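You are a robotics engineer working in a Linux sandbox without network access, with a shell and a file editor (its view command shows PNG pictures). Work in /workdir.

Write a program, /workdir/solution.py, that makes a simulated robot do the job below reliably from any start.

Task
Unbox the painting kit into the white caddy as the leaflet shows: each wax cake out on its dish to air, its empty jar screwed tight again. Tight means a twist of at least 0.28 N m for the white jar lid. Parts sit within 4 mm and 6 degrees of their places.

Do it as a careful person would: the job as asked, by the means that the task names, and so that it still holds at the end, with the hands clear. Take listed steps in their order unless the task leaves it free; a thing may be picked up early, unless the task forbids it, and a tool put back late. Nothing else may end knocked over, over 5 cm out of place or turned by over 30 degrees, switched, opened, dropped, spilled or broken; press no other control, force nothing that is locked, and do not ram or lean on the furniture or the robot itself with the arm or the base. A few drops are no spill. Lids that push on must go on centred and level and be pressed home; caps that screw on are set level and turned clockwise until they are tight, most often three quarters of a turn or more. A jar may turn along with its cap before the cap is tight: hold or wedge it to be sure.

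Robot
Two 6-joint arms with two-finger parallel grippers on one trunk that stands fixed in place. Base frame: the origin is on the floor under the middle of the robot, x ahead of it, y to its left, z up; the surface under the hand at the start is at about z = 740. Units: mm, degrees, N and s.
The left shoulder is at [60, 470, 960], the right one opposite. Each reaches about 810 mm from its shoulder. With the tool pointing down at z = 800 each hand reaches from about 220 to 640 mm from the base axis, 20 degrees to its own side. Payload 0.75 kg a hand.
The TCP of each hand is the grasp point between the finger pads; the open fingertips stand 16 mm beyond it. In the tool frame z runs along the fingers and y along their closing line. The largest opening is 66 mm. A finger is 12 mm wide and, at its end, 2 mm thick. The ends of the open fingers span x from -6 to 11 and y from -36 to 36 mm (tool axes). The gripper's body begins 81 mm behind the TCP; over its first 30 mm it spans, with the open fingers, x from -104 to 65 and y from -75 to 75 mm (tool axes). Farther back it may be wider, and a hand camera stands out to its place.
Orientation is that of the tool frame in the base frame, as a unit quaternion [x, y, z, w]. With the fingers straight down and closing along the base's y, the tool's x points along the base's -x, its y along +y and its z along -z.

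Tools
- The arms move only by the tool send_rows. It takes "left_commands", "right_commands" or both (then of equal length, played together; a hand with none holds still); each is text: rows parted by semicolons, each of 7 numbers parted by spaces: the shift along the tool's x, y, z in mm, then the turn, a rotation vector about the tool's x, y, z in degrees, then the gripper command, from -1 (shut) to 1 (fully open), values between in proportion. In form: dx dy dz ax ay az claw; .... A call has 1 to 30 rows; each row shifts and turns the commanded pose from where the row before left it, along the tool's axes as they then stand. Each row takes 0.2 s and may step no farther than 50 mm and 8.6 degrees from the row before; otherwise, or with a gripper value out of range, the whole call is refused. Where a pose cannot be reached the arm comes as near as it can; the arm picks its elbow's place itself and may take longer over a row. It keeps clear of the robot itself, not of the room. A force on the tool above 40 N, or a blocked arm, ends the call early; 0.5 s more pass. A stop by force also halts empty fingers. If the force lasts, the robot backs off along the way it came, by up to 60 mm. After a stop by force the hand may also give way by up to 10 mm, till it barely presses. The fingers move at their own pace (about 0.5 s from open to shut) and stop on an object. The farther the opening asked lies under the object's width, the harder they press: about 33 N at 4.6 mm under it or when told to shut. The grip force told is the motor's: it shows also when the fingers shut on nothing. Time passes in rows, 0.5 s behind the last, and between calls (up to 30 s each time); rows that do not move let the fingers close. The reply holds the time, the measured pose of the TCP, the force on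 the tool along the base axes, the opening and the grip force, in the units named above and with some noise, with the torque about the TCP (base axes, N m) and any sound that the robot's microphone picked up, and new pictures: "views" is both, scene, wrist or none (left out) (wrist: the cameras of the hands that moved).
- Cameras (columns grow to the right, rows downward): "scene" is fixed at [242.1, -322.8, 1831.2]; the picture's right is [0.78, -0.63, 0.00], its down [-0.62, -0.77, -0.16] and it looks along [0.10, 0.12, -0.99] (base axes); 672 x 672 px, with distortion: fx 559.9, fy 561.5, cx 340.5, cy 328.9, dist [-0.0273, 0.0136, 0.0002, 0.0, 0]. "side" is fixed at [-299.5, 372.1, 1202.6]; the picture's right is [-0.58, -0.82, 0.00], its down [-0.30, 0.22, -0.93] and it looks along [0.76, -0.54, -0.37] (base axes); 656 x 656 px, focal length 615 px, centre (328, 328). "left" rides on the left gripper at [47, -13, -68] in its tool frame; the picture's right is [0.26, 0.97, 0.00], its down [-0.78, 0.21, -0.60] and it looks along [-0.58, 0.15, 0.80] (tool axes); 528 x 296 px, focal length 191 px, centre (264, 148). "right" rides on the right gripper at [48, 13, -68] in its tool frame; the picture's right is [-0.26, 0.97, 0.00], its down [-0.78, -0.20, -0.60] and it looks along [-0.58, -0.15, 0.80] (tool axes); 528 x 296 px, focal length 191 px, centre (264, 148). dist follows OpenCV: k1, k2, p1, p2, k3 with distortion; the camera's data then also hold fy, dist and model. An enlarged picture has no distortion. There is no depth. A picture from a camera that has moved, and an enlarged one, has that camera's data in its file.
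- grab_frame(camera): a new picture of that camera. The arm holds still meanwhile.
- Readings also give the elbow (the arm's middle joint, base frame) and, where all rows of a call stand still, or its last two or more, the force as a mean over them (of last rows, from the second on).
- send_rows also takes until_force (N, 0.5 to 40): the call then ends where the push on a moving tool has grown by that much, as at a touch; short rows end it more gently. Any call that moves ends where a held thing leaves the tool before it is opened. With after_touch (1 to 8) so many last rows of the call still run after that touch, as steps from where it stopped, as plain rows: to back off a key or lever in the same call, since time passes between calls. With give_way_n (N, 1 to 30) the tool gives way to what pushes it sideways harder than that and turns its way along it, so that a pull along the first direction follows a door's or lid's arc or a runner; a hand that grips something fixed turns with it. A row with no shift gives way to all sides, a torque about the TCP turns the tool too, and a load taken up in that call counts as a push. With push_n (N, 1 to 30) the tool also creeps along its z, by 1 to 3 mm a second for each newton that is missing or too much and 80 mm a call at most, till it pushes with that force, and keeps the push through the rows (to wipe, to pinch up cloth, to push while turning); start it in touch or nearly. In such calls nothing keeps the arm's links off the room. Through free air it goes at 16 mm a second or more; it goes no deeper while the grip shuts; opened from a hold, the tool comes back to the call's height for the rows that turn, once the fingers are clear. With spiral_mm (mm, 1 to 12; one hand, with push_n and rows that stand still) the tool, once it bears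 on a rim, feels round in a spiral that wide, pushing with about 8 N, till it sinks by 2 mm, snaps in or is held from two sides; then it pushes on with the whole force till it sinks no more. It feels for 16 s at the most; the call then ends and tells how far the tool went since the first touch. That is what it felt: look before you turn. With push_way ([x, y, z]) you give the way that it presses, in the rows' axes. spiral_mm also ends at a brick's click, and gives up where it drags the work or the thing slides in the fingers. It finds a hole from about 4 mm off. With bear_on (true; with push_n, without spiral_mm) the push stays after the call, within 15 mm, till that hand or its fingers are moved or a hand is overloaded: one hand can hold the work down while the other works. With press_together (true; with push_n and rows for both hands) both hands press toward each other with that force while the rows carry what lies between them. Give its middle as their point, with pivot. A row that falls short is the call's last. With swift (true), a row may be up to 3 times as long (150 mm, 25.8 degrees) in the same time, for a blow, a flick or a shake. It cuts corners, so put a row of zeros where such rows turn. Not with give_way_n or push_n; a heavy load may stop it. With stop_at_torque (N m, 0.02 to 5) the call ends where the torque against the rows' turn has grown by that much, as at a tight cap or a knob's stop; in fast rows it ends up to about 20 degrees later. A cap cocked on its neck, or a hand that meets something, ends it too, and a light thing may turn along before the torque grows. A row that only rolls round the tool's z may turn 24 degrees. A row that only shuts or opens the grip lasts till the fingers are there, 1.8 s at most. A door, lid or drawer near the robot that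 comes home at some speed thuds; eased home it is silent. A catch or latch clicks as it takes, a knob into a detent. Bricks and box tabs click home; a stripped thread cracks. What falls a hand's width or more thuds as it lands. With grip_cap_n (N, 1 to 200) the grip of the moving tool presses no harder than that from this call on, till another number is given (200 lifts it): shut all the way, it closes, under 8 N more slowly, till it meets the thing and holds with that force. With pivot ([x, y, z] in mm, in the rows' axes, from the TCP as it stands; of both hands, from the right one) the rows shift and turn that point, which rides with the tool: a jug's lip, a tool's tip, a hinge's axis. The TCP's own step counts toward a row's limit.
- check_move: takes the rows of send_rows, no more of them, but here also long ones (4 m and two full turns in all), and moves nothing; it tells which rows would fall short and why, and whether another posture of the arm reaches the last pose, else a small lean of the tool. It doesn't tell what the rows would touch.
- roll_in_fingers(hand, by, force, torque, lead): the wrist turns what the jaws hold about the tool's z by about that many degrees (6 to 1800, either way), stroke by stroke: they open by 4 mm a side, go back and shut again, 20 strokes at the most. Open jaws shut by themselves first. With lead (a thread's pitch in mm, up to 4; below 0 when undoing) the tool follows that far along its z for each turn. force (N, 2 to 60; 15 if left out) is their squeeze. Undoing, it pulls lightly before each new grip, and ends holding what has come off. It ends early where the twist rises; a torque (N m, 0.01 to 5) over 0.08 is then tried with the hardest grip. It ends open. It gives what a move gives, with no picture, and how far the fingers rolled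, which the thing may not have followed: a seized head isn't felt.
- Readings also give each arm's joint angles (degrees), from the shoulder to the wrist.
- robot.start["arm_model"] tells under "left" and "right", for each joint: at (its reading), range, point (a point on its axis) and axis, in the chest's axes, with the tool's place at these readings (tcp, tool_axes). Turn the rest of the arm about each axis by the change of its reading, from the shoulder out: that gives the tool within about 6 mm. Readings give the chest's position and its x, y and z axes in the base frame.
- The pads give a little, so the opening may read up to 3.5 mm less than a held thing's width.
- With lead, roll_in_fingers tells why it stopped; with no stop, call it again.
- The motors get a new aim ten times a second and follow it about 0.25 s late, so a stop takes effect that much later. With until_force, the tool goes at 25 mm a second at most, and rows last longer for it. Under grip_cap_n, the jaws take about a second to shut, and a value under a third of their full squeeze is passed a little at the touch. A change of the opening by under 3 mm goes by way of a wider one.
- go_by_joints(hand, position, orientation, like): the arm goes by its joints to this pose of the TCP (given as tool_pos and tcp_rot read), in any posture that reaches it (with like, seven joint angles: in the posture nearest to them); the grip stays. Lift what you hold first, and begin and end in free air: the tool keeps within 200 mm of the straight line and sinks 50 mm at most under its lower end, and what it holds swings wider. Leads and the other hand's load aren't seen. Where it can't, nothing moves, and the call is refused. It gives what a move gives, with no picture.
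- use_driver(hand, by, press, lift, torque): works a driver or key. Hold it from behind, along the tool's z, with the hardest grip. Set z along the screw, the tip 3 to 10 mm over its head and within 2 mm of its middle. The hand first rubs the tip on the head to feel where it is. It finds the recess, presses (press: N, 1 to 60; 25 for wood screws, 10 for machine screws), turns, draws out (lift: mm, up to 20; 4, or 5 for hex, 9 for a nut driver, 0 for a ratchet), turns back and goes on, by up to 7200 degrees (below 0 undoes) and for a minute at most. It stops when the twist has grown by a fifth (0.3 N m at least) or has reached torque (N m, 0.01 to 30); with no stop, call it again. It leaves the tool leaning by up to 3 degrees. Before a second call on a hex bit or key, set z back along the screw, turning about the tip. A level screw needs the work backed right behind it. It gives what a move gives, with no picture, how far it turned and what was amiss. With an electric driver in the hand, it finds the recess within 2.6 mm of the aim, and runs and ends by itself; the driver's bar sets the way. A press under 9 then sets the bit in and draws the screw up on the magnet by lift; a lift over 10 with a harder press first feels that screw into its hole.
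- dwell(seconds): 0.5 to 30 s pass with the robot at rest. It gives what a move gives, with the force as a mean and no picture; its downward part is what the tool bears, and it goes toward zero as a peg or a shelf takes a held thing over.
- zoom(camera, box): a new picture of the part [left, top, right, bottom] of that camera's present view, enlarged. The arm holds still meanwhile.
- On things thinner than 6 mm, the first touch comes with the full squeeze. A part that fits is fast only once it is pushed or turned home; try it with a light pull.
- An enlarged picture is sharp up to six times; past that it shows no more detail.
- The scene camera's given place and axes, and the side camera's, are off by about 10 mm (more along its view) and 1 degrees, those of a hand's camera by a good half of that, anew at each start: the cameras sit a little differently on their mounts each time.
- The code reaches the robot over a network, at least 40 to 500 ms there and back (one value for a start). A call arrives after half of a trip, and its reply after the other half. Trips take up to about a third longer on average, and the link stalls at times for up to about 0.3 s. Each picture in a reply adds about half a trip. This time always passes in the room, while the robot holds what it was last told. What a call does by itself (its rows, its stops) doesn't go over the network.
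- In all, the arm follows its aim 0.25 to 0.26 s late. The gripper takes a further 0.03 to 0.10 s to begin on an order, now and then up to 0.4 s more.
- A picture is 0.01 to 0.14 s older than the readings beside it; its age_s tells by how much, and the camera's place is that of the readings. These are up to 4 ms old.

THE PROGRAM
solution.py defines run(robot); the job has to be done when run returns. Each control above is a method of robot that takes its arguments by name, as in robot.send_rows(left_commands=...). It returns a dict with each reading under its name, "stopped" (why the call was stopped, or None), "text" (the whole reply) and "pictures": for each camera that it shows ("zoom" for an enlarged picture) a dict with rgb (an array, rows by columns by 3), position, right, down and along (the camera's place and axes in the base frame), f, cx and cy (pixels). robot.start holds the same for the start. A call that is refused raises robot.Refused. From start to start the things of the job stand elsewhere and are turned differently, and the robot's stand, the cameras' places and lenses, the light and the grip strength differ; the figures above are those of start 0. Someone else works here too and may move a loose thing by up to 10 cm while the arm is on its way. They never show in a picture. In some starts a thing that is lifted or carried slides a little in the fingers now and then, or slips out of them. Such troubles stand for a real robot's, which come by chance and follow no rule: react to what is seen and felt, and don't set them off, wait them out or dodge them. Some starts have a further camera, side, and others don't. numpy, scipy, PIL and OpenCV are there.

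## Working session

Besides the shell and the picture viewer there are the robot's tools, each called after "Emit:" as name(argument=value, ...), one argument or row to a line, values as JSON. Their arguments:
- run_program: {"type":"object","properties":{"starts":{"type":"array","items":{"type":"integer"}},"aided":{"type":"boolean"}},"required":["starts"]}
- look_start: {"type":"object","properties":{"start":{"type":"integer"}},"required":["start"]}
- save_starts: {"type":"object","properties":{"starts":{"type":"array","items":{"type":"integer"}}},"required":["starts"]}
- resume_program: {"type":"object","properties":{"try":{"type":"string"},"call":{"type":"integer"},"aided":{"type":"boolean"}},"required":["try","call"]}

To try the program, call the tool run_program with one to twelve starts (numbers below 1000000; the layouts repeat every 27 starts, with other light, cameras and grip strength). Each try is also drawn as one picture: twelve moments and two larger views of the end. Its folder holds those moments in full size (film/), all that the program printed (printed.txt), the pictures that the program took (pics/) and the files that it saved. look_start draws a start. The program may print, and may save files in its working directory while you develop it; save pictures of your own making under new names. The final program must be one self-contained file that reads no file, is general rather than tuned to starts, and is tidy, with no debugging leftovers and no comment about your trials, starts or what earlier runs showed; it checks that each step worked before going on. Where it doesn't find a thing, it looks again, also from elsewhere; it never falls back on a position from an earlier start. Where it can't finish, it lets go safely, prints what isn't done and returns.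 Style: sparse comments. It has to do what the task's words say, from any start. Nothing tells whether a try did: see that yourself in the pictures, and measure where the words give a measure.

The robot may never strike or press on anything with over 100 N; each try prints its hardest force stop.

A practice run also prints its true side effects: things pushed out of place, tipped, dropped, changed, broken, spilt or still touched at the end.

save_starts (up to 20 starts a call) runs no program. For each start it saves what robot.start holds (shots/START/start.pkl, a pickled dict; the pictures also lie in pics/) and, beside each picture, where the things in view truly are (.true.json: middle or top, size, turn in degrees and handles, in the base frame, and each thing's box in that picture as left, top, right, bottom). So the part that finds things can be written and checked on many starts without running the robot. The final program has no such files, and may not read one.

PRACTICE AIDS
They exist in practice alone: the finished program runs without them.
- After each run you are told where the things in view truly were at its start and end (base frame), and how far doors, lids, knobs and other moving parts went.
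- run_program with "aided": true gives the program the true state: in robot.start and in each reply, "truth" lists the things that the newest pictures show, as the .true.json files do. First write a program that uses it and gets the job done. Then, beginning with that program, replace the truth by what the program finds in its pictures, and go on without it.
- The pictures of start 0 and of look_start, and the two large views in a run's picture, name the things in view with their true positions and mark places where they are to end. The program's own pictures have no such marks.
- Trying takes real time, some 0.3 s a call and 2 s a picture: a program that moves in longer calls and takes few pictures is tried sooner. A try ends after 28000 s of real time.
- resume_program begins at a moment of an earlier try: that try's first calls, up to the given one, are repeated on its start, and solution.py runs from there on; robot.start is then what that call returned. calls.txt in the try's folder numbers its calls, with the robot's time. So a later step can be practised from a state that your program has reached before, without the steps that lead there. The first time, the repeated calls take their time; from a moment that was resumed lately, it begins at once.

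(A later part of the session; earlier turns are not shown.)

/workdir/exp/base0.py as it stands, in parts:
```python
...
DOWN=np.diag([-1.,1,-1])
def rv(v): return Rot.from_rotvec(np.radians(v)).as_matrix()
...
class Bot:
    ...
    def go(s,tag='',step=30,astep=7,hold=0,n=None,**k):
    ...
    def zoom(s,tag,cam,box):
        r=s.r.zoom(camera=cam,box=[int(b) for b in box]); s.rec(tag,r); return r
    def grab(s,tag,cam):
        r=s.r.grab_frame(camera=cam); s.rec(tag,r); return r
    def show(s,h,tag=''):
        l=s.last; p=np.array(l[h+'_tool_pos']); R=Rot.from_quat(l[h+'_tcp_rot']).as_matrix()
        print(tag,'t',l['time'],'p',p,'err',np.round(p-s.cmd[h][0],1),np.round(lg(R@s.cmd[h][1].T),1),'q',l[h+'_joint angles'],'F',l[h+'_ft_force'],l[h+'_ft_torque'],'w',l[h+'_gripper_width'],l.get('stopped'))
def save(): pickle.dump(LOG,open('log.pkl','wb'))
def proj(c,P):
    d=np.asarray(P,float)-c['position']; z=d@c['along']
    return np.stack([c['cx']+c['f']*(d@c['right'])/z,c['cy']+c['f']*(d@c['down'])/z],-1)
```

View /workdir/tmp/m1.png

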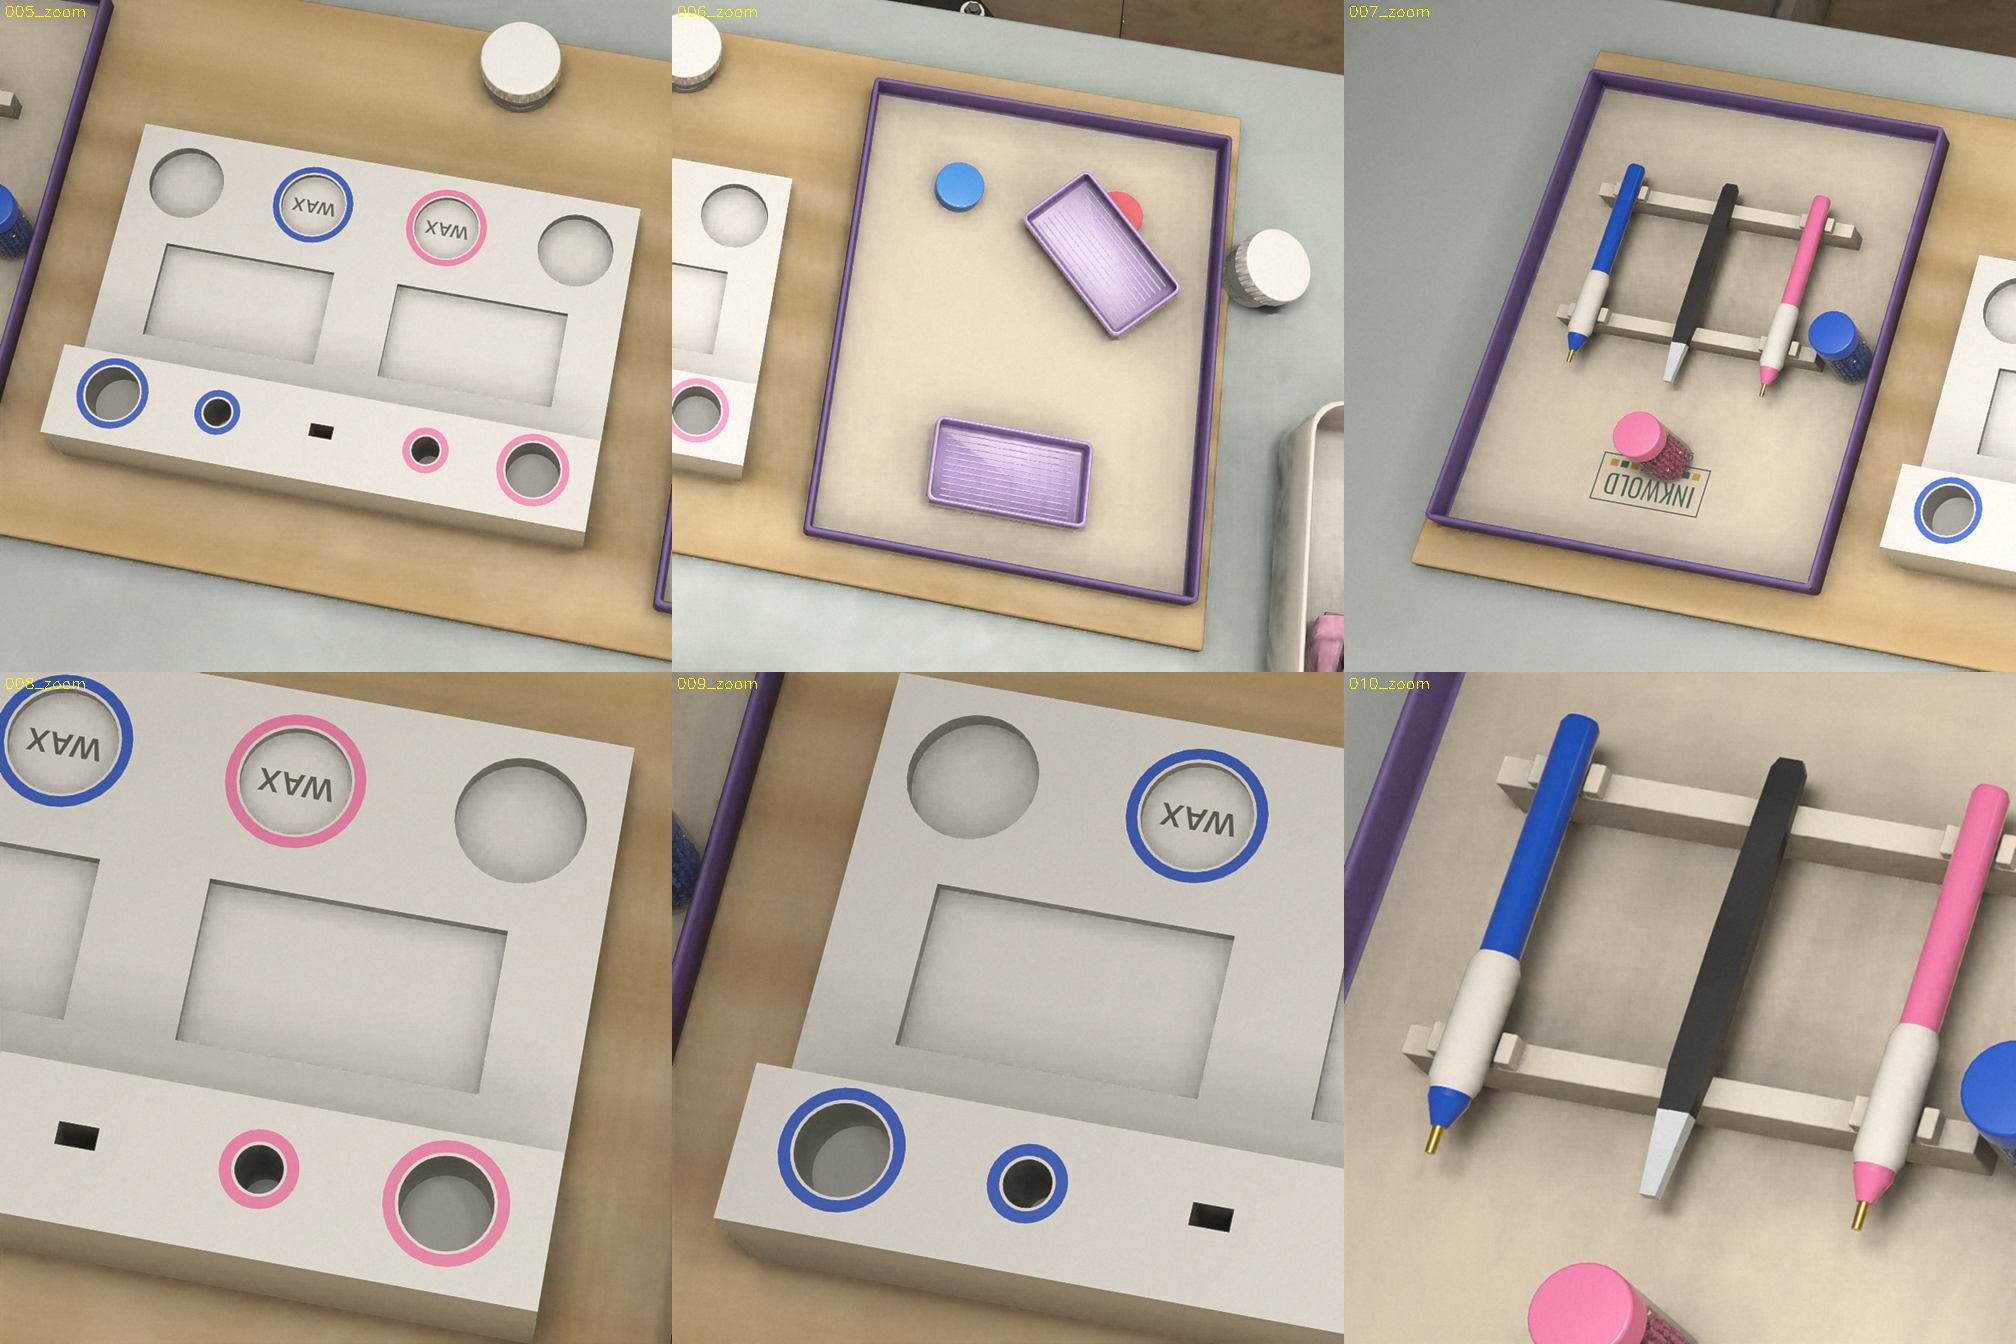

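View /workdir/tmp/m.png

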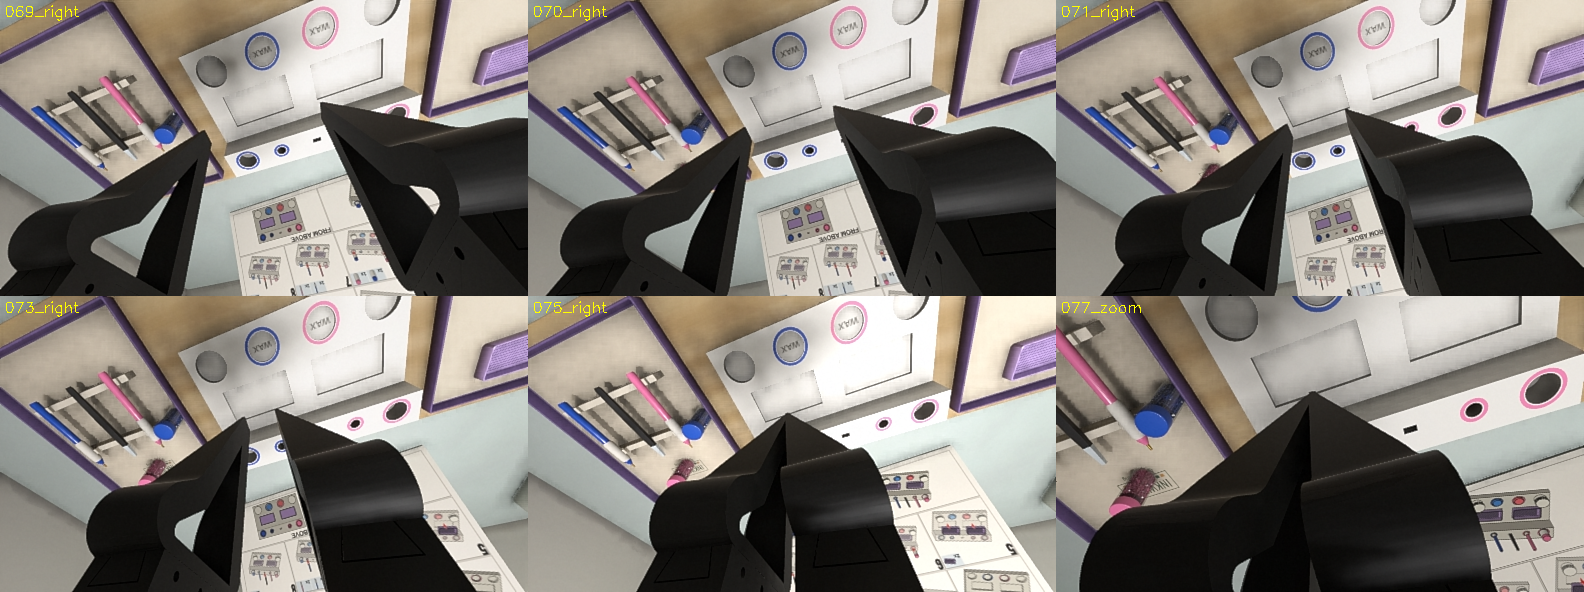

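```bash
cd /workdir; cat > tmp/geo1.py <<'E'
import pickle,numpy as np,cv2
from scipy.optimize import least_squares
from scipy.spatial.transform import Rotation as Rot
L=pickle.load(open('runs/004_start4/log.pkl','rb'))
pic={l['tag']:l['r']['pictures']['zoom'] for l in L if 'zoom' in l['r'].get('pictures',{})}
c=pic['caddy']
def cam(c,x):
    R=np.stack([c['right'],c['down'],c['along']],1); R=Rot.from_rotvec(x[3:6]*1e-3).as_matrix()@R
    return c['position']+x[:3],R
def pr(c,x,P):
    p,R=cam(c,x); d=(np.array(P,float)-p)@R
    return d[...,:2]/d[...,2:]*c['f']+[c['cx'],c['cy']]
def bp(c,x,u,z):
    p,R=cam(c,x); d=R@np.array([(u[0]-c['cx'])/c['f'],(u[1]-c['cy'])/c['f'],1]); return p+d*(z-p[2])/d[2]
C=np.array([470,-105,0])
def res(x):
    zd,xr=x[6:8]
    o=[pr(c,x,C+[-90,-135,zd])-[146,124],pr(c,x,C+[-90,135,zd])-[640,209],pr(c,x,C+[90,-135,801])-[41,430],pr(c,x,C+[90,135,801])-[584,531],pr(c,x,C+[xr,-135,801])-[65,345],pr(c,x,C+[xr,135,801])-[602,440],pr(c,x,C+[90,135,749])-[583,548]]
    b=pic['boxl']; o+=[pr(b,x,[285,295,749])-[1241-672,118],pr(b,x,[605,295,749])-[1203-672,650]]
    b=pic['boxr']; o+=[pr(b,x,[285,-505,749])-[1599-1344,51],pr(b,x,[605,-505,749])-[1412-1344,561]]
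    return np.concatenate(o+[x[:3]/10,x[3:6]/17])
r=least_squares(res,[0]*6+[765,45]); x=r.x; print(x.round(1),r.fun.round(1))
zd=x[6]
for n,u,z in [('wellR',(187,183),zd),('dishB',(313,205),zd),('dishP',(446,228),zd),('wellL',(575,250),zd),('tubeB',(112,393),801),('penB',(217,412),801),('slot',(321,431),801),('penP',(425,450),801),('tubeP',(532,470),801),('t1',(166,244),zd),('t2',(334,272),zd),('t3',(143,334),zd),('t4',(398,285),zd),('t5',(568,314),zd),('t6',(553,406),zd)]:
    print(n,(bp(c,x,u,z)-C).round(1))
b=pic['pens']
for n,u,z in [('penB end',(1580-1344,716-672),778),('tip',(1432-1344,1152-672),778),('grip0',(1502-1344,955-672),781),('grip1',(1449-1344,1090-672),781),('cone',(1438-1344,1125-672),778),('tw end',(1788-1344,760-672),777),('tw tip',(1650-1344,1196-672),777),('guard',(1676-1344,1110-672),777),('rail',(1505-1344,757-672),771),('rail',(1497-1344,781-672),771),('rail2',(1412-1344,1026-672),771),('rail2',(1403-1344,1052-672),771)]:
    print(n,(bp(b,x,u,z)-C).round(1))
b=pic['boxr']
for n,u,z in [('c',(1591-1344,70),777),('c',(1946-1344,129),777),('c',(1426-1344,519),777),('c',(1820-1344,595),777)]: print(n,(bp(b,x,u,z)-C).round(1))
E
python3 tmp/geo1.py
cat > exp/e2.py <<'E'
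def run(robot):
    b=Bot(robot)
    b.go('park',left=([120,200,1000],DOWN),right=([120,-200,1000],DOWN))
    r=b.grab('scene','scene'); c=r['pictures']['scene']
    C=np.array([t['centre'] for t in r['truth'] if 'caddy' in t['name']][0]); C[2]=0
    for name,P,w in [('caddy',[0,0,770],175),('boxl',[-25,282,760],200),('boxr',[-25,-282,760],200),('c1',[0,70,770],110),('c2',[0,-70,770],110)]:
        P=C+P; u=proj(c,P); h=w*c['f']/np.linalg.norm(P-c['position'])
        r=b.zoom(name,'scene',np.clip([u[0]-h,u[1]-h,u[0]+h,u[1]+h],0,672))
    rng=np.random.default_rng(1)
    for h,sg in (('left',1),('right',-1)):
        for i in range(26):
            P=C+[rng.uniform(-130,40),sg*rng.uniform(-100,220),rng.uniform(880,1000)]
            yaw=rng.uniform(-80,80)-sg*30; tilt=rng.uniform(0,1)**2*45 
            R=rv([0,0,yaw])@rv([0,-tilt,0])@DOWN
            if tilt>20: P[2]=max(P[2],930)
            b.go('pose',hold=1,views='wrist',**{h:(P,R)}); 
            if i%5==0: b.show(h)
        P=C+[-60,0,1000]
        b.go('pose',hold=1,views='wrist',**{h:(P,DOWN)})
        for g in (1,0.3,-0.4):
            b.go('g',hold=3,**{h:(P,DOWN,g)})
            b.zoom('fing',h,[184,70,344,160])
        b.go('park',**{h:([120,sg*200,1000],DOWN,1)})
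    save()
E
cat exp/base0.py exp/e2.py > solution.py
```

```text
[ -0.   -1.1  -6.8  -4.   -5.8  10.1 764.7  45.5] [ 0.6  0.1  0.3 -0.4  0.4  0.8  1.1 -0.5  0.5 -0.7 -1.6  0.5 -0.8  1.4
 -0.4 -1.2 -0.3 -0.4  1.6 -0.8 -1.4  0.8 -0.  -0.1 -0.7 -0.2 -0.3  0.6]
wellR [ -61.  -105.3  764.7]
dishB [-60.9 -36.3 764.7]
dishP [-60.9  35.7 764.7]
wellL [-61.  104.9 764.7]
tubeB [  65.3 -105.8  801. ]
penB [ 65.3 -52.6 801. ]
slot [ 6.54e+01 -3.00e-01  8.01e+02]
penP [ 65.4  51.7 801. ]
tubeP [ 65.7 104.7 801. ]
t1 [ -25.6 -107.9  764.7]
t2 [-26.4 -17.3 764.7]
t3 [  24.3 -107.5  764.7]
t4 [-25.4  17.1 764.7]
t5 [-25.9 107.3 764.7]
t6 [ 23.6 108.1 764.7]
penB end [-104.5 -340.   778. ]
tip [  16.6 -338.4  778. ]
grip0 [ -36.1 -336.8  781. ]
grip1 [   1.  -338.1  781. ]
cone [   9.5 -339.3  778. ]
tw end [-102.5 -283.5  777. ]
tw tip [  17.7 -281.8  777. ]
guard [  -5.2 -282.4  777. ]
rail [ -92.5 -359.   771. ]
rail [ -85.5 -358.8  771. ]
rail2 [ -16.6 -358.   771. ]
rail2 [  -9.4 -357.9  771. ]
c [-158.7 -386.1  777. ]
c [-158.7 -170.9  777. ]
c [ 115.1 -385.   777. ]
c [ 116.6 -166.4  777. ]
```

Emit:
run_program(
  starts=[2,6],
  aided=true,
)

```text
start 2: the program crashed; ended at 4 s after 2 calls; force stops 0; side effects: none; picture: runs/005_start2/film.png
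truly, at the start (base frame, mm): wax jar middle [321.0, 178.0, 767.0], turned 61.0 degrees; pink wax cake middle [315.0, 275.0, 758.0], turned -90.0 degrees; lilac sorting tray middle [415.0, 168.0, 761.0], turned 90.0 degrees; pink placing pen middle [377.0, -283.0, 778.0], turned 90.0 degrees; pink drill tube middle [545.0, -215.0, 776.0], turned 161.0 degrees; wax jar middle [291.0, 36.0, 763.0], turned -109.0 degrees; blue wax cake middle [320.0, 178.0, 762.0], turned -18.0 degrees; lilac sorting tray middle [492.0, 243.0, 761.0], turned 78.0 degrees; blue placing pen middle [377.0, -393.0, 778.0], turned 90.0 degrees; blue drill tube middle [569.0, -342.0, 767.0], turned -141.0 degrees; guarded tweezers middle [377.0, -337.0, 774.0], turned 90.0 degrees; white jar lid middle [321.0, 178.0, 778.0], turned 61.0 degrees; white jar lid middle [291.0, 36.0, 774.0], turned -109.0 degrees; purple kit carton middle [395.0, 227.0, 759.0], turned -90.0 degrees; white desk caddy middle [420.0, -55.0, 775.0], turned -90.0 degrees; unboxing project board middle [395.0, -55.0, 744.0], turned -90.0 degrees
truly, at the end (base frame, mm): wax jar middle [321.0, 178.0, 767.0], turned 61.0 degrees; pink wax cake middle [315.0, 275.0, 758.0], turned -90.0 degrees; lilac sorting tray middle [415.0, 168.0, 761.0], turned 90.0 degrees; pink placing pen middle [377.0, -283.0, 778.0], turned 90.0 degrees; pink drill tube middle [545.0, -215.0, 776.0], turned 161.0 degrees; wax jar middle [291.0, 36.0, 763.0], turned -109.0 degrees; blue wax cake middle [320.0, 178.0, 762.0], turned -18.0 degrees; lilac sorting tray middle [492.0, 243.0, 761.0], turned 78.0 degrees; blue placing pen middle [377.0, -393.0, 778.0], turned 90.0 degrees; blue drill tube middle [569.0, -342.0, 767.0], turned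 -141.0 degrees; guarded tweezers middle [377.0, -337.0, 774.0], turned 90.0 degrees; white jar lid middle [321.0, 178.0, 778.0], turned 61.0 degrees; white jar lid middle [291.0, 36.0, 774.0], turned -109.0 degrees; purple kit carton middle [395.0, 227.0, 759.0], turned -90.0 degrees; upturned carton top middle [395.0, -337.0, 763.0], turned -90.0 degrees; unboxing project board middle [395.0, -55.0, 744.0], turned -90.0 degrees
Traceback (most recent call last):
  File "solution.py", line 49, in run
    C=np.array([t['centre'] for t in r['truth'] if 'caddy' in t['name']][0]); C[2]=0
               ~~~~~~~~~~~~~~~~~~~~~~~~~~~~~~~~~~~~~~~~~~~~~~~~~~~~~~~~~^^^
IndexError: list index out of range

start 6: the program crashed; ended at 3 s after 2 calls; force stops 0; side effects: none; picture: runs/005_start6/film.png
truly, at the start (base frame, mm): wax jar middle [359.0, 73.0, 763.0], turned -63.0 degrees; pink wax cake middle [415.0, 275.0, 758.0], turned -90.0 degrees; lilac sorting tray middle [492.0, 177.0, 761.0], turned -97.0 degrees; pink placing pen middle [477.0, -283.0, 778.0], turned 90.0 degrees; pink drill tube middle [388.0, -307.0, 780.0], turned 90.0 degrees; wax jar middle [533.0, 268.0, 767.0], turned 37.0 degrees; blue wax cake middle [415.0, 179.0, 758.0], turned -90.0 degrees; lilac sorting tray middle [585.0, 185.0, 761.0], turned -178.0 degrees; blue placing pen middle [477.0, -393.0, 778.0], turned 90.0 degrees; blue drill tube middle [686.0, -368.0, 767.0], turned 170.0 degrees; guarded tweezers middle [477.0, -337.0, 774.0], turned 90.0 degrees; white jar lid middle [359.0, 73.0, 774.0], turned -63.0 degrees; white jar lid middle [533.0, 268.0, 778.0], turned 37.0 degrees; purple kit carton middle [495.0, 227.0, 759.0], turned -90.0 degrees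; unboxing project board middle [495.0, -55.0, 744.0], turned -90.0 degrees; white desk caddy middle [520.0, -55.0, 775.0], turned -90.0 degrees
truly, at the end (base frame, mm): wax jar middle [359.0, 73.0, 763.0], turned -63.0 degrees; pink wax cake middle [415.0, 275.0, 758.0], turned -90.0 degrees; lilac sorting tray middle [492.0, 177.0, 761.0], turned -97.0 degrees; pink placing pen middle [477.0, -283.0, 778.0], turned 90.0 degrees; pink drill tube middle [388.0, -307.0, 780.0], turned 90.0 degrees; wax jar middle [533.0, 268.0, 767.0], turned 37.0 degrees; blue wax cake middle [415.0, 179.0, 758.0], turned -90.0 degrees; lilac sorting tray middle [585.0, 185.0, 761.0], turned -178.0 degrees; blue placing pen middle [477.0, -393.0, 778.0], turned 90.0 degrees; blue drill tube middle [686.0, -368.0, 767.0], turned 170.0 degrees; guarded tweezers middle [477.0, -337.0, 774.0], turned 90.0 degrees; white jar lid middle [359.0, 73.0, 774.0], turned -63.0 degrees; white jar lid middle [533.0, 268.0, 778.0], turned 37.0 degrees
Traceback (most recent call last):
  File "solution.py", line 49, in run
    C=np.array([t['centre'] for t in r['truth'] if 'caddy' in t['name']][0]); C[2]=0
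               ~~~~~~~~~~~~~~~~~~~~~~~~~~~~~~~~~~~~~~~~~~~~~~~~~~~~~~~~~^^^
IndexError: list index out of range
```

```bash
cd /workdir; python3 - <<'E'
s=open('exp/e2.py').read()
s=s.replace("C=np.array([t['centre'] for t in r['truth'] if 'caddy' in t['name']][0]); C[2]=0","C=np.array([t['centre'] for t in robot.start['truth'] if 'tweez' in t['name']][0])+[43,282,0]; C=np.round((C-[20,-5,0])/50)*50+[20,-5,0]; C[2]=0")
open('exp/e2.py','w').write(s)
E
cat exp/base0.py exp/e2.py > solution.py
```

```text
(no output)
```

Emit:
run_program(
  starts=[2,6],
  aided=true,
)

```text
start 2: the program ran to its end; ended at 202 s after 75 calls; force stops 0; side effects: none; picture: runs/006_start2/film.png
truly, at the start (base frame, mm): wax jar middle [321.0, 178.0, 767.0], turned 61.0 degrees; pink wax cake middle [315.0, 275.0, 758.0], turned -90.0 degrees; lilac sorting tray middle [415.0, 168.0, 761.0], turned 90.0 degrees; pink placing pen middle [377.0, -283.0, 778.0], turned 90.0 degrees; pink drill tube middle [545.0, -215.0, 776.0], turned 161.0 degrees; wax jar middle [291.0, 36.0, 763.0], turned -109.0 degrees; blue wax cake middle [320.0, 178.0, 762.0], turned -18.0 degrees; lilac sorting tray middle [492.0, 243.0, 761.0], turned 78.0 degrees; blue placing pen middle [377.0, -393.0, 778.0], turned 90.0 degrees; blue drill tube middle [569.0, -342.0, 767.0], turned -141.0 degrees; guarded tweezers middle [377.0, -337.0, 774.0], turned 90.0 degrees; white jar lid middle [321.0, 178.0, 778.0], turned 61.0 degrees; white jar lid middle [291.0, 36.0, 774.0], turned -109.0 degrees; purple kit carton middle [395.0, 227.0, 759.0], turned -90.0 degrees; white desk caddy middle [420.0, -55.0, 775.0], turned -90.0 degrees; unboxing project board middle [395.0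, -55.0, 744.0], turned -90.0 degrees
truly, at the end (base frame, mm): wax jar middle [321.0, 178.0, 767.0], turned 61.0 degrees; pink wax cake middle [315.0, 275.0, 758.0], turned -90.0 degrees; lilac sorting tray middle [415.0, 168.0, 761.0], turned 90.0 degrees; pink placing pen middle [377.0, -283.0, 778.0], turned 90.0 degrees; pink drill tube middle [545.0, -215.0, 776.0], turned 161.0 degrees; wax jar middle [291.0, 36.0, 763.0], turned -109.0 degrees; blue wax cake middle [320.0, 178.0, 762.0], turned -18.0 degrees; lilac sorting tray middle [492.0, 243.0, 761.0], turned 78.0 degrees; blue placing pen middle [377.0, -393.0, 778.0], turned 90.0 degrees; blue drill tube middle [569.0, -342.0, 767.0], turned -141.0 degrees; guarded tweezers middle [377.0, -337.0, 774.0], turned 90.0 degrees; white jar lid middle [321.0, 178.0, 778.0], turned 61.0 degrees; white jar lid middle [291.0, 36.0, 774.0], turned -109.0 degrees; unboxing project board middle [395.0, -55.0, 744.0], turned -90.0 degrees; upturned carton top middle [395.0, -337.0, 763.0], turned -90.0 degrees; white desk caddy middle [420.0, -55.0, 775.0], turned -90.0 degrees
 t 10.3 p [377.1 150.8 900.4] err [0.1 1.7 3.1] [-0.5 -0.1 -0.1] q [47.0, 22.7, 0.0, 89.7, -4.4, 67.2, 90.3] F [-3.8, 4.0, 0.0] [-0.12, -0.06, -0.01] w 66.0 None
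 t 25.6 p [435.1  66.2 887.1] err [ 21.9  48.  -42.9] [-13.   33.  -35.6] q [28.9, 64.9, 0.0, 38.3, 62.1, 103.2, -79.7] F [-9.0, 4.6, 1.1] [0.06, -0.09, 0.04] w 66.0 None
 t 41.7 p [265.2 207.5 907.5] err [-141.   110.6    4.5] [-11.   20.2   9.7] q [39.9, 6.2, 0.0, 115.7, 22.4, 66.1, 57.5] F [-3.1, 2.2, -0.8] [-0.07, -0.08, 0.1] w 66.0 None
 t 56.2 p [ 198.5  176.9 1032.8] err [-95.7 116.4  42.5] [-11.   20.1   9.6] q [72.2, -5.1, 0.0, 102.1, -12.2, 85.7, 105.5] F [-1.7, 3.1, -1.3] [-0.12, 0.02, -0.06] w 66.0 None
 t 73.0 p [311.4 110.4 995.5] err [-89.8 127.4  11.4] [-10.4  20.8   9.6] q [56.0, 6.8, 0.0, 95.1, -2.3, 63.5, 60.7] F [3.4, -4.8, 0.0] [-0.1, -0.06, 0.02] w 66.0 None
 t 87.3 p [260.9  -9.  958.7] err [-91.6 110.9  54.3] [-10.7  20.4   9.8] q [58.7, 29.7, 0.0, 69.6, 23.3, 76.4, 0.2] F [-3.1, 5.8, -1.9] [-0.13, -0.03, 0.06] w 66.0 None
 t 105.7 p [ 339.4 -142.6  996.3] err [-3.8 -3.1 -0.3] [-0.3 -0.   0. ] q [43.1, 0.1, 0.0, 106.7, 18.2, 50.1, -39.7] F [-2.8, -2.9, -0.8] [-0.04, -0.03, 0.0] w 66.0 None
 t 122.7 p [414.7 -15.3 931. ] err [-0.  -0.2  1. ] [-0.3  0.   0.3] q [62.2, 41.7, 0.0, 56.7, -31.8, 75.2, 81.4] F [-3.5, -7.5, -0.7] [0.12, -0.01, 0.03] w 66.0 None
 t 139.4 p [ 389.9 -117.8  898.1] err [-27.3 -21.1  -7. ] [ -0.6   0.4 -12.7] q [46.9, 29.7, 0.0, 78.5, 0.0, 72.6, -35.2] F [5.9, 5.1, -0.1] [-0.04, 0.13, -0.01] w 66.0 None
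 t 155.5 p [ 375.1 -169.   915.5] err [-39.4 -21.4   1. ] [  0.4  -0.5 -12.8] q [43.3, 17.4, 0.0, 94.8, 0.9, 64.5, -19.6] F [-3.8, -3.6, -0.2] [0.08, -0.11, 0.02] w 66.0 None
 t 174.9 p [ 294.1 -124.2  931.8] err [-28.5   2.6  -2.3] [  0.2  -0.3 -12.6] q [42.4, 2.8, 0.0, 122.8, 53.8, 37.1, -87.8] F [2.1, 3.1, -1.2] [-0.01, -0.1, -0.05] w 66.0 None
 t 188.4 p [360.2  25.3 891.5] err [  4.6 -13.4   1.7] [  0.7  -0.8 -12.1] q [61.6, 52.8, 0.0, 38.2, -8.3, 88.0, 89.3] F [1.2, 1.2, 1.1] [-0.04, 0.1, 0.0] w 66.0 None

start 6: the program ran to its end; ended at 180 s after 75 calls; force stops 0; side effects: none; picture: runs/006_start6/film.png
truly, at the start (base frame, mm): wax jar middle [359.0, 73.0, 763.0], turned -63.0 degrees; pink wax cake middle [415.0, 275.0, 758.0], turned -90.0 degrees; lilac sorting tray middle [492.0, 177.0, 761.0], turned -97.0 degrees; pink placing pen middle [477.0, -283.0, 778.0], turned 90.0 degrees; pink drill tube middle [388.0, -307.0, 780.0], turned 90.0 degrees; wax jar middle [533.0, 268.0, 767.0], turned 37.0 degrees; blue wax cake middle [415.0, 179.0, 758.0], turned -90.0 degrees; lilac sorting tray middle [585.0, 185.0, 761.0], turned -178.0 degrees; blue placing pen middle [477.0, -393.0, 778.0], turned 90.0 degrees; blue drill tube middle [686.0, -368.0, 767.0], turned 170.0 degrees; guarded tweezers middle [477.0, -337.0, 774.0], turned 90.0 degrees; white jar lid middle [359.0, 73.0, 774.0], turned -63.0 degrees; white jar lid middle [533.0, 268.0, 778.0], turned 37.0 degrees; purple kit carton middle [495.0, 227.0, 759.0], turned -90.0 degrees; unboxing project board middle [495.0, -55.0, 744.0], turned -90.0 degrees; white desk caddy middle [520.0, -55.0, 775.0], turned -90.0 degrees
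truly, at the end (base frame, mm): wax jar middle [359.0, 73.0, 763.0], turned -63.0 degrees; pink wax cake middle [415.0, 275.0, 758.0], turned -90.0 degrees; lilac sorting tray middle [492.0, 177.0, 761.0], turned -97.0 degrees; pink placing pen middle [477.0, -283.0, 778.0], turned 90.0 degrees; pink drill tube middle [388.0, -307.0, 780.0], turned 90.0 degrees; wax jar middle [533.0, 268.0, 767.0], turned 37.0 degrees; blue wax cake middle [415.0, 179.0, 758.0], turned -90.0 degrees; lilac sorting tray middle [585.0, 185.0, 761.0], turned -178.0 degrees; blue placing pen middle [477.0, -393.0, 778.0], turned 90.0 degrees; blue drill tube middle [686.0, -368.0, 767.0], turned 170.0 degrees; guarded tweezers middle [477.0, -337.0, 774.0], turned 90.0 degrees; white jar lid middle [359.0, 73.0, 774.0], turned -63.0 degrees; white jar lid middle [533.0, 268.0, 778.0], turned 37.0 degrees
 t 8.8 p [477.9 150.7 898. ] err [0.9 1.6 0.7] [-0.3  0.2 -0.1] q [38.9, 37.5, 0.0, 64.9, -4.0, 76.9, 81.5] F [-4.5, 4.3, -1.0] [-0.1, -0.06, -0.04] w 66.0 None
 t 24.0 p [466.9 151.  924.4] err [-46.3 132.8  -5.6] [ -0.4  19.8 -14.5] q [21.9, 37.8, 0.0, 71.6, 46.9, 81.7, -81.4] F [-5.3, 1.8, 0.2] [0.04, -0.11, 0.08] w 66.0 None
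 t 38.4 p [248.6 207.5 935.8] err [-257.6  110.6   32.8] [ 0.5  1.8 32.6] q [54.3, -0.7, 0.0, 115.5, 0.0, 66.7, 105.3] F [-0.7, -0.5, 1.0] [-0.05, -0.13, -0.03] w 66.0 None
 t 51.4 p [ 147.2  140.  1025. ] err [-247.    79.5   34.7] [-0.4  4.1 35.8] q [85.0, 13.5, 0.0, 84.9, -17.9, 108.3, 140.7] F [0.4, 4.2, -0.7] [-0.09, -0.05, -0.02] w 66.0 None
 t 66.5 p [ 277.7  135.  1006.4] err [-223.5  152.    22.3] [ 0.2  4.9 36. ] q [69.0, 9.5, 0.0, 91.7, -24.7, 83.1, 99.8] F [2.5, -5.8, -0.8] [-0.12, 0.07, -0.02] w 66.0 None
 t 79.2 p [293.4  25.5 933.6] err [-159.1  145.4   29.2] [-0.6  4.2 36.2] q [61.6, 28.6, 0.0, 73.3, 1.8, 74.5, 32.9] F [-3.0, 5.6, -2.1] [-0.05, -0.12, 0.0] w 66.0 None
 t 95.9 p [ 441.1 -142.6  998.1] err [-2.1 -3.1  1.5] [-0.1 -0.   0.1] q [33.7, 14.6, 0.0, 87.1, 21.0, 57.9, -48.4] F [-5.2, -2.6, -2.6] [0.01, -0.14, -0.06] w 66.0 None
 t 110.7 p [490.8 -33.3 910. ] err [-23.9 -18.2 -20. ] [  0.3  -3.5 -19.1] q [56.1, 65.7, 0.0, 15.7, -34.9, 94.7, 84.4] F [-2.2, -4.3, 0.7] [0.11, -0.03, 0.12] w 66.0 None
 t 125.0 p [ 371.6 -123.6  875.2] err [-145.6  -26.9  -29.9] [  1.9  -4.2 -62.8] q [49.6, 26.3, 0.0, 88.9, -4.2, 62.5, 19.5] F [5.5, 5.5, -2.0] [-0.12, 0.09, 0.01] w 66.0 None
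 t 139.6 p [ 324.3 -143.8  885.1] err [-190.2    3.8  -29.4] [  2.3  -4.5 -62.9] q [53.8, 16.4, 0.0, 103.1, -7.3, 56.0, 45.3] F [3.1, 4.8, -1.8] [-0.12, 0.03, -0.03] w 66.0 None
 t 157.3 p [302.1 -52.1 900.9] err [-120.5   74.7  -33.2] [  2.3  -5.1 -63.2] q [69.1, 14.0, 0.0, 116.3, -67.1, 24.8, 84.5] F [1.4, 5.5, -1.7] [-0.04, -0.05, -0.14] w 66.0 None
 t 168.1 p [472.8 -34.9 909.7] err [ 17.2 -73.6  19.9] [ 1.5  0.1 -8.4] q [48.6, 62.6, 0.0, 15.4, -6.4, 98.5, 71.2] F [-2.6, -1.3, 0.3] [0.02, 0.03, 0.0] w 66.0 None
```

```bash
cd /workdir; python3 - <<'E'
import pickle,numpy as np
L=pickle.load(open('runs/006_start2/log.pkl','rb'))
base=set(x.split(':')[0] for x in L[1]['r']['text'].split('\n'))
for i,l in enumerate(L):
    t=l['r']['text'].split('\n'); ex=[x for x in t if x.split(':')[0] not in base and 'times' not in x and 'mean' not in x]
    if ex or l['r'].get('stopped'): print(i,l['tag'],l['r'].get('stopped'),[e[:260] for e in ex])
print(L[10]['r'].keys())
am=L[0]['r']['arm_model']
for h in am:
    P=np.array(am[h]['point']); print(h,np.linalg.norm(np.diff(P,axis=0),axis=1).round(2),np.linalg.norm(np.array(am[h]['tcp'])-P[-1]).round(2))
E
```

```text
2 scene None ['taken']
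11 pose None ['left hand out of reach, approached as far as the arm can: row 4 (row 4: the arm is stretched; short by 11.0 mm and 7.0 degrees)']
12 pose None ['left hand out of reach, approached as far as the arm can: row 3 (row 3: the arm is stretched; short by 2.0 mm and 7.0 degrees)']
14 pose None ['left hand out of reach, approached as far as the arm can: row 15 (row 15: the arm is stretched; short by 11.0 mm and 7.0 degrees)']
15 pose None ['left hand out of reach, approached as far as the arm can: row 1 (row 1: the arm is stretched; short by 9.0 mm and 6.0 degrees)']
51 pose None ['right hand out of reach, approached as far as the arm can: row 13 (row 13: the arm is stretched; short by 8.0 mm and 6.0 degrees)']
66 pose None ['right hand out of reach, approached as far as the arm can: row 4 (row 4: the arm is stretched; short by 4.0 mm and 1.0 degrees)']
dict_keys(['stopped', 'text', 'time', 'left_tool_pos', 'left_tcp_rot', 'left_ft_force', 'left_ft_torque', 'left_gripper_width', 'left_grip_force', 'left_joint angles', 'left_elbow', 'right_tool_pos', 'right_tcp_rot', 'right_ft_force', 'right_ft_torque', 'right_gripper_width', 'right_grip_force', 'right_joint angles', 'right_elbow', "left joints allow a turn about the tool's z of", 'chest position', 'chest axes', 'truth', 'pictures'])
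left [ 48.     0.   305.83 200.02  99.94 104.71] 95.02
right [ 48.     0.   305.81 199.99 100.07 104.71] 95.01
```

```bash
cd /workdir; cat > src/a_geom.py <<'E'
import cv2
import numpy as np
from scipy import ndimage
from scipy.optimize import least_squares
from scipy.spatial.transform import Rotation

X, Y, Z = np.eye(3)
DOWN = np.diag([-1.0, 1.0, -1.0])
SIDE = {"left": 1.0, "right": -1.0}


class Trouble(Exception):
    """A step did not work out."""


def vec(*a):
    return np.array(a, float)


def norm(v):
    return float(np.linalg.norm(v))


def unit(v):
    v = np.asarray(v, float)
    return v / (np.linalg.norm(v, axis=-1, keepdims=True) + 1e-12)


def rot(v):
    """Rotation matrix of a rotation vector in degrees."""
    return cv2.Rodrigues(np.radians(np.asarray(v, float)))[0]


def rotvec(R):
    return np.degrees(Rotation.from_matrix(R).as_rotvec())


def angle(a, b):
    return float(np.degrees(np.arccos(np.clip(unit(a) @ unit(b), -1, 1))))


def swing(a, b):
    """The least rotation that takes direction a to direction b."""
    axis = np.cross(unit(a), unit(b))
    return rot(unit(axis if norm(axis) > 1e-9 else across(a)[0]) * angle(a, b))


def across(a):
    u = unit(np.cross(a, X if abs(unit(a)[0]) < 0.8 else Y))
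    return u, np.cross(unit(a), u)


def wrap(deg, period=360.0):
    return (deg + period / 2) % period - period / 2


def heading(v):
    return float(np.degrees(np.arctan2(v[1], v[0])))


def flat(deg):
    return vec(np.cos(np.radians(deg)), np.sin(np.radians(deg)), 0)


class Pose:
    def __init__(self, p=(0, 0, 0), R=None):
        self.p = np.array(p, float)
        self.R = np.eye(3) if R is None else np.array(R, float)

    def __mul__(self, other):
        return Pose(self.p + self.R @ other.p, self.R @ other.R)

    def __call__(self, points):
        return np.asarray(points, float) @ self.R.T + self.p

    def inv(self):
        return Pose(-self.R.T @ self.p, self.R.T)

    def shifted(self, d):
        return Pose(self.p + d, self.R)

    def nudged(self, x):
        """Shifted by x[:3] and turned in place by x[3:], both along the outer frame's axes."""
        return Pose(self.p + x[:3], rot(x[3:6]) @ self.R)

    def minus(self, other):
        return np.r_[self.p - other.p, rotvec(self.R @ other.R.T)]

    def toward(self, other, t):
        return self.nudged(other.minus(self) * t)
E
cat > tmp/kin.py <<'E'
import sys; sys.path.insert(0,'/workdir/src')
from a_geom import *
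import pickle
def fk(h,q,par=(305.9,11.31,300,199.7),base=None):
    s=-SIDE[h]
    R=rot(Z*s*q[0]); p=vec(60,-s*470,960) if base is None else base
    p=p+R@rot(Y*(q[1]+par[1]))@Z*par[0]
    R=R@rot(Y*(q[1]+q[2])); p=p+R@Z*par[2]
    R=R@rot(Z*s*q[3])@rot(Y*q[4]); p=p+R@Z*par[3]
    return Pose(p,R@rot(Z*s*q[5]))
def Q(r,h): q=r[h+'_joint angles']; return np.array(q[:2]+q[3:])
def RP(r,h): return Pose(r[h+'_tool_pos'],Rotation.from_quat(r[h+'_tcp_rot']).as_matrix())
if __name__=='__main__':
  for run in ['006_start2','006_start6']:
    L=pickle.load(open(f'runs/{run}/log.pkl','rb'))
    for h in SIDE:
        rs=[l['r'] for l in L if l['tag']=='pose' and h in l['r']['pictures']]
        e=np.array([RP(r,h).minus(fk(h,Q(r,h))) for r in rs]); print(h,e.mean(0).round(2),e.std(0).round(2))
        f=lambda x: np.concatenate([RP(r,h).minus(fk(h,Q(r,h),x[:4],x[4:7]))[:3] for r in rs])
        o=least_squares(f,[305.9,11.31,300,199.7,60,SIDE[h]*470,960]); print(o.x.round(2),o.fun.std().round(2))
        m=[]
        for r in rs:
            c=r['pictures'][h]; T=RP(r,h).inv()*Pose(c['position'],np.stack([c['right'],c['down'],c['along']],1)); m.append(np.r_[T.p,rotvec(T.R)])
        print('cam',np.mean(m,0).round(2),np.std(m,0).round(2),c['f'])
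    c=L[2]['r']['pictures']['scene']; print({k:v for k,v in c.items() if k!='rgb'})
    for l in L[3:5]+[l for l in L if l['tag']=='fing'][:1]: print({k:v for k,v in l['r']['pictures']['zoom'].items() if k in('f','cx','cy','fy','position')},l['r']['text'])
E
python3 tmp/kin.py
```

```text
left [-0.26  0.28  0.17 -0.   -0.03  0.06] [0.27 0.25 0.34 0.06 0.06 0.07]
[305.79  11.2  299.75 200.21  60.23 469.82 960.4 ] 0.21
cam [ 47.96 -13.21 -67.11 -31.15 -23.99  72.49] [0.56 0.3  0.28 0.05 0.03 0.05] 190.9
right [-0.27 -0.27  0.19  0.03 -0.01 -0.04] [0.24 0.23 0.36 0.07 0.06 0.06]
[ 306.12   11.23  300.44  199.9    59.6  -470.44  960.08] 0.25
cam [ 47.16  12.49 -68.44 -25.66 -33.38 100.83] [0.24 0.28 0.21 0.05 0.06 0.04] 190.9
{'position': array([ 149.1,  210.9, 1711.7]), 'right': array([-0.7429, -0.6694,  0.    ]), 'down': array([-0.624 ,  0.6924, -0.3623]), 'along': array([ 0.2425, -0.2692, -0.9321]), 'f': 548.8, 'cx': 340.5, 'cy': 328.9, 'fy': 550.3, 'dist': array([-0.0273,  0.0136,  0.0002,  0.    ,  0.    ]), 'model': 'radial', 'age_s': 0.082}
{'position': array([ 149.1,  210.9, 1711.7]), 'f': 1943.4, 'cx': 382.1, 'cy': 360.4} 3.54 times; it has an f, cx and cy of its own
{'position': array([ 149.1,  210.9, 1711.7]), 'f': 1641.2, 'cx': 676.4, 'cy': -17.5} 2.99 times; it has an f, cx and cy of its own
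{'position': array([ 268.2,   67.9, 1107.6]), 'f': 627.8, 'cx': 264.0, 'cy': 256.5} 3.29 times; it has an f, cx and cy of its own
left [-0.12  0.27  0.27 -0.   -0.05  0.04] [0.19 0.21 0.3  0.06 0.05 0.06]
[306.01  11.24 300.16 200.09  59.86 470.2  960.39] 0.21
cam [ 48.17 -12.35 -67.57 -31.14 -24.03  72.36] [0.3  0.46 0.21 0.07 0.05 0.06] 190.9
right [-0.17 -0.17  0.21  0.   -0.03 -0.02] [0.24 0.26 0.35 0.08 0.05 0.07]
[ 305.83   11.23  300.    199.85   60.   -469.9   960.1 ] 0.27
cam [ 47.34  12.3  -68.35 -25.71 -33.43 100.72] [0.27 0.21 0.17 0.08 0.07 0.04] 190.9
{'position': array([ 105.3, -354.7, 2113.8]), 'right': array([ 0.6196, -0.7849,  0.    ]), 'down': array([-0.7338, -0.5792, -0.3551]), 'along': array([ 0.2787,  0.22  , -0.9348]), 'f': 802.7, 'cx': 340.5, 'cy': 328.9, 'fy': 805.0, 'dist': array([-0.0273,  0.0136,  0.0002,  0.    ,  0.    ]), 'model': 'radial', 'age_s': 0.098}
{'position': array([ 105.3, -354.7, 2113.8]), 'f': 2749.1, 'cx': 296.5, 'cy': 339.0} 3.42 times; it has an f, cx and cy of its own
{'position': array([ 105.3, -354.7, 2113.8]), 'f': 2555.6, 'cx': 704.8, 'cy': 579.4} 3.18 times; it has an f, cx and cy of its own
{'position': array([ 242.1,   45.6, 1089.8]), 'f': 627.8, 'cx': 264.0, 'cy': 256.5} 3.29 times; it has an f, cx and cy of its own
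```

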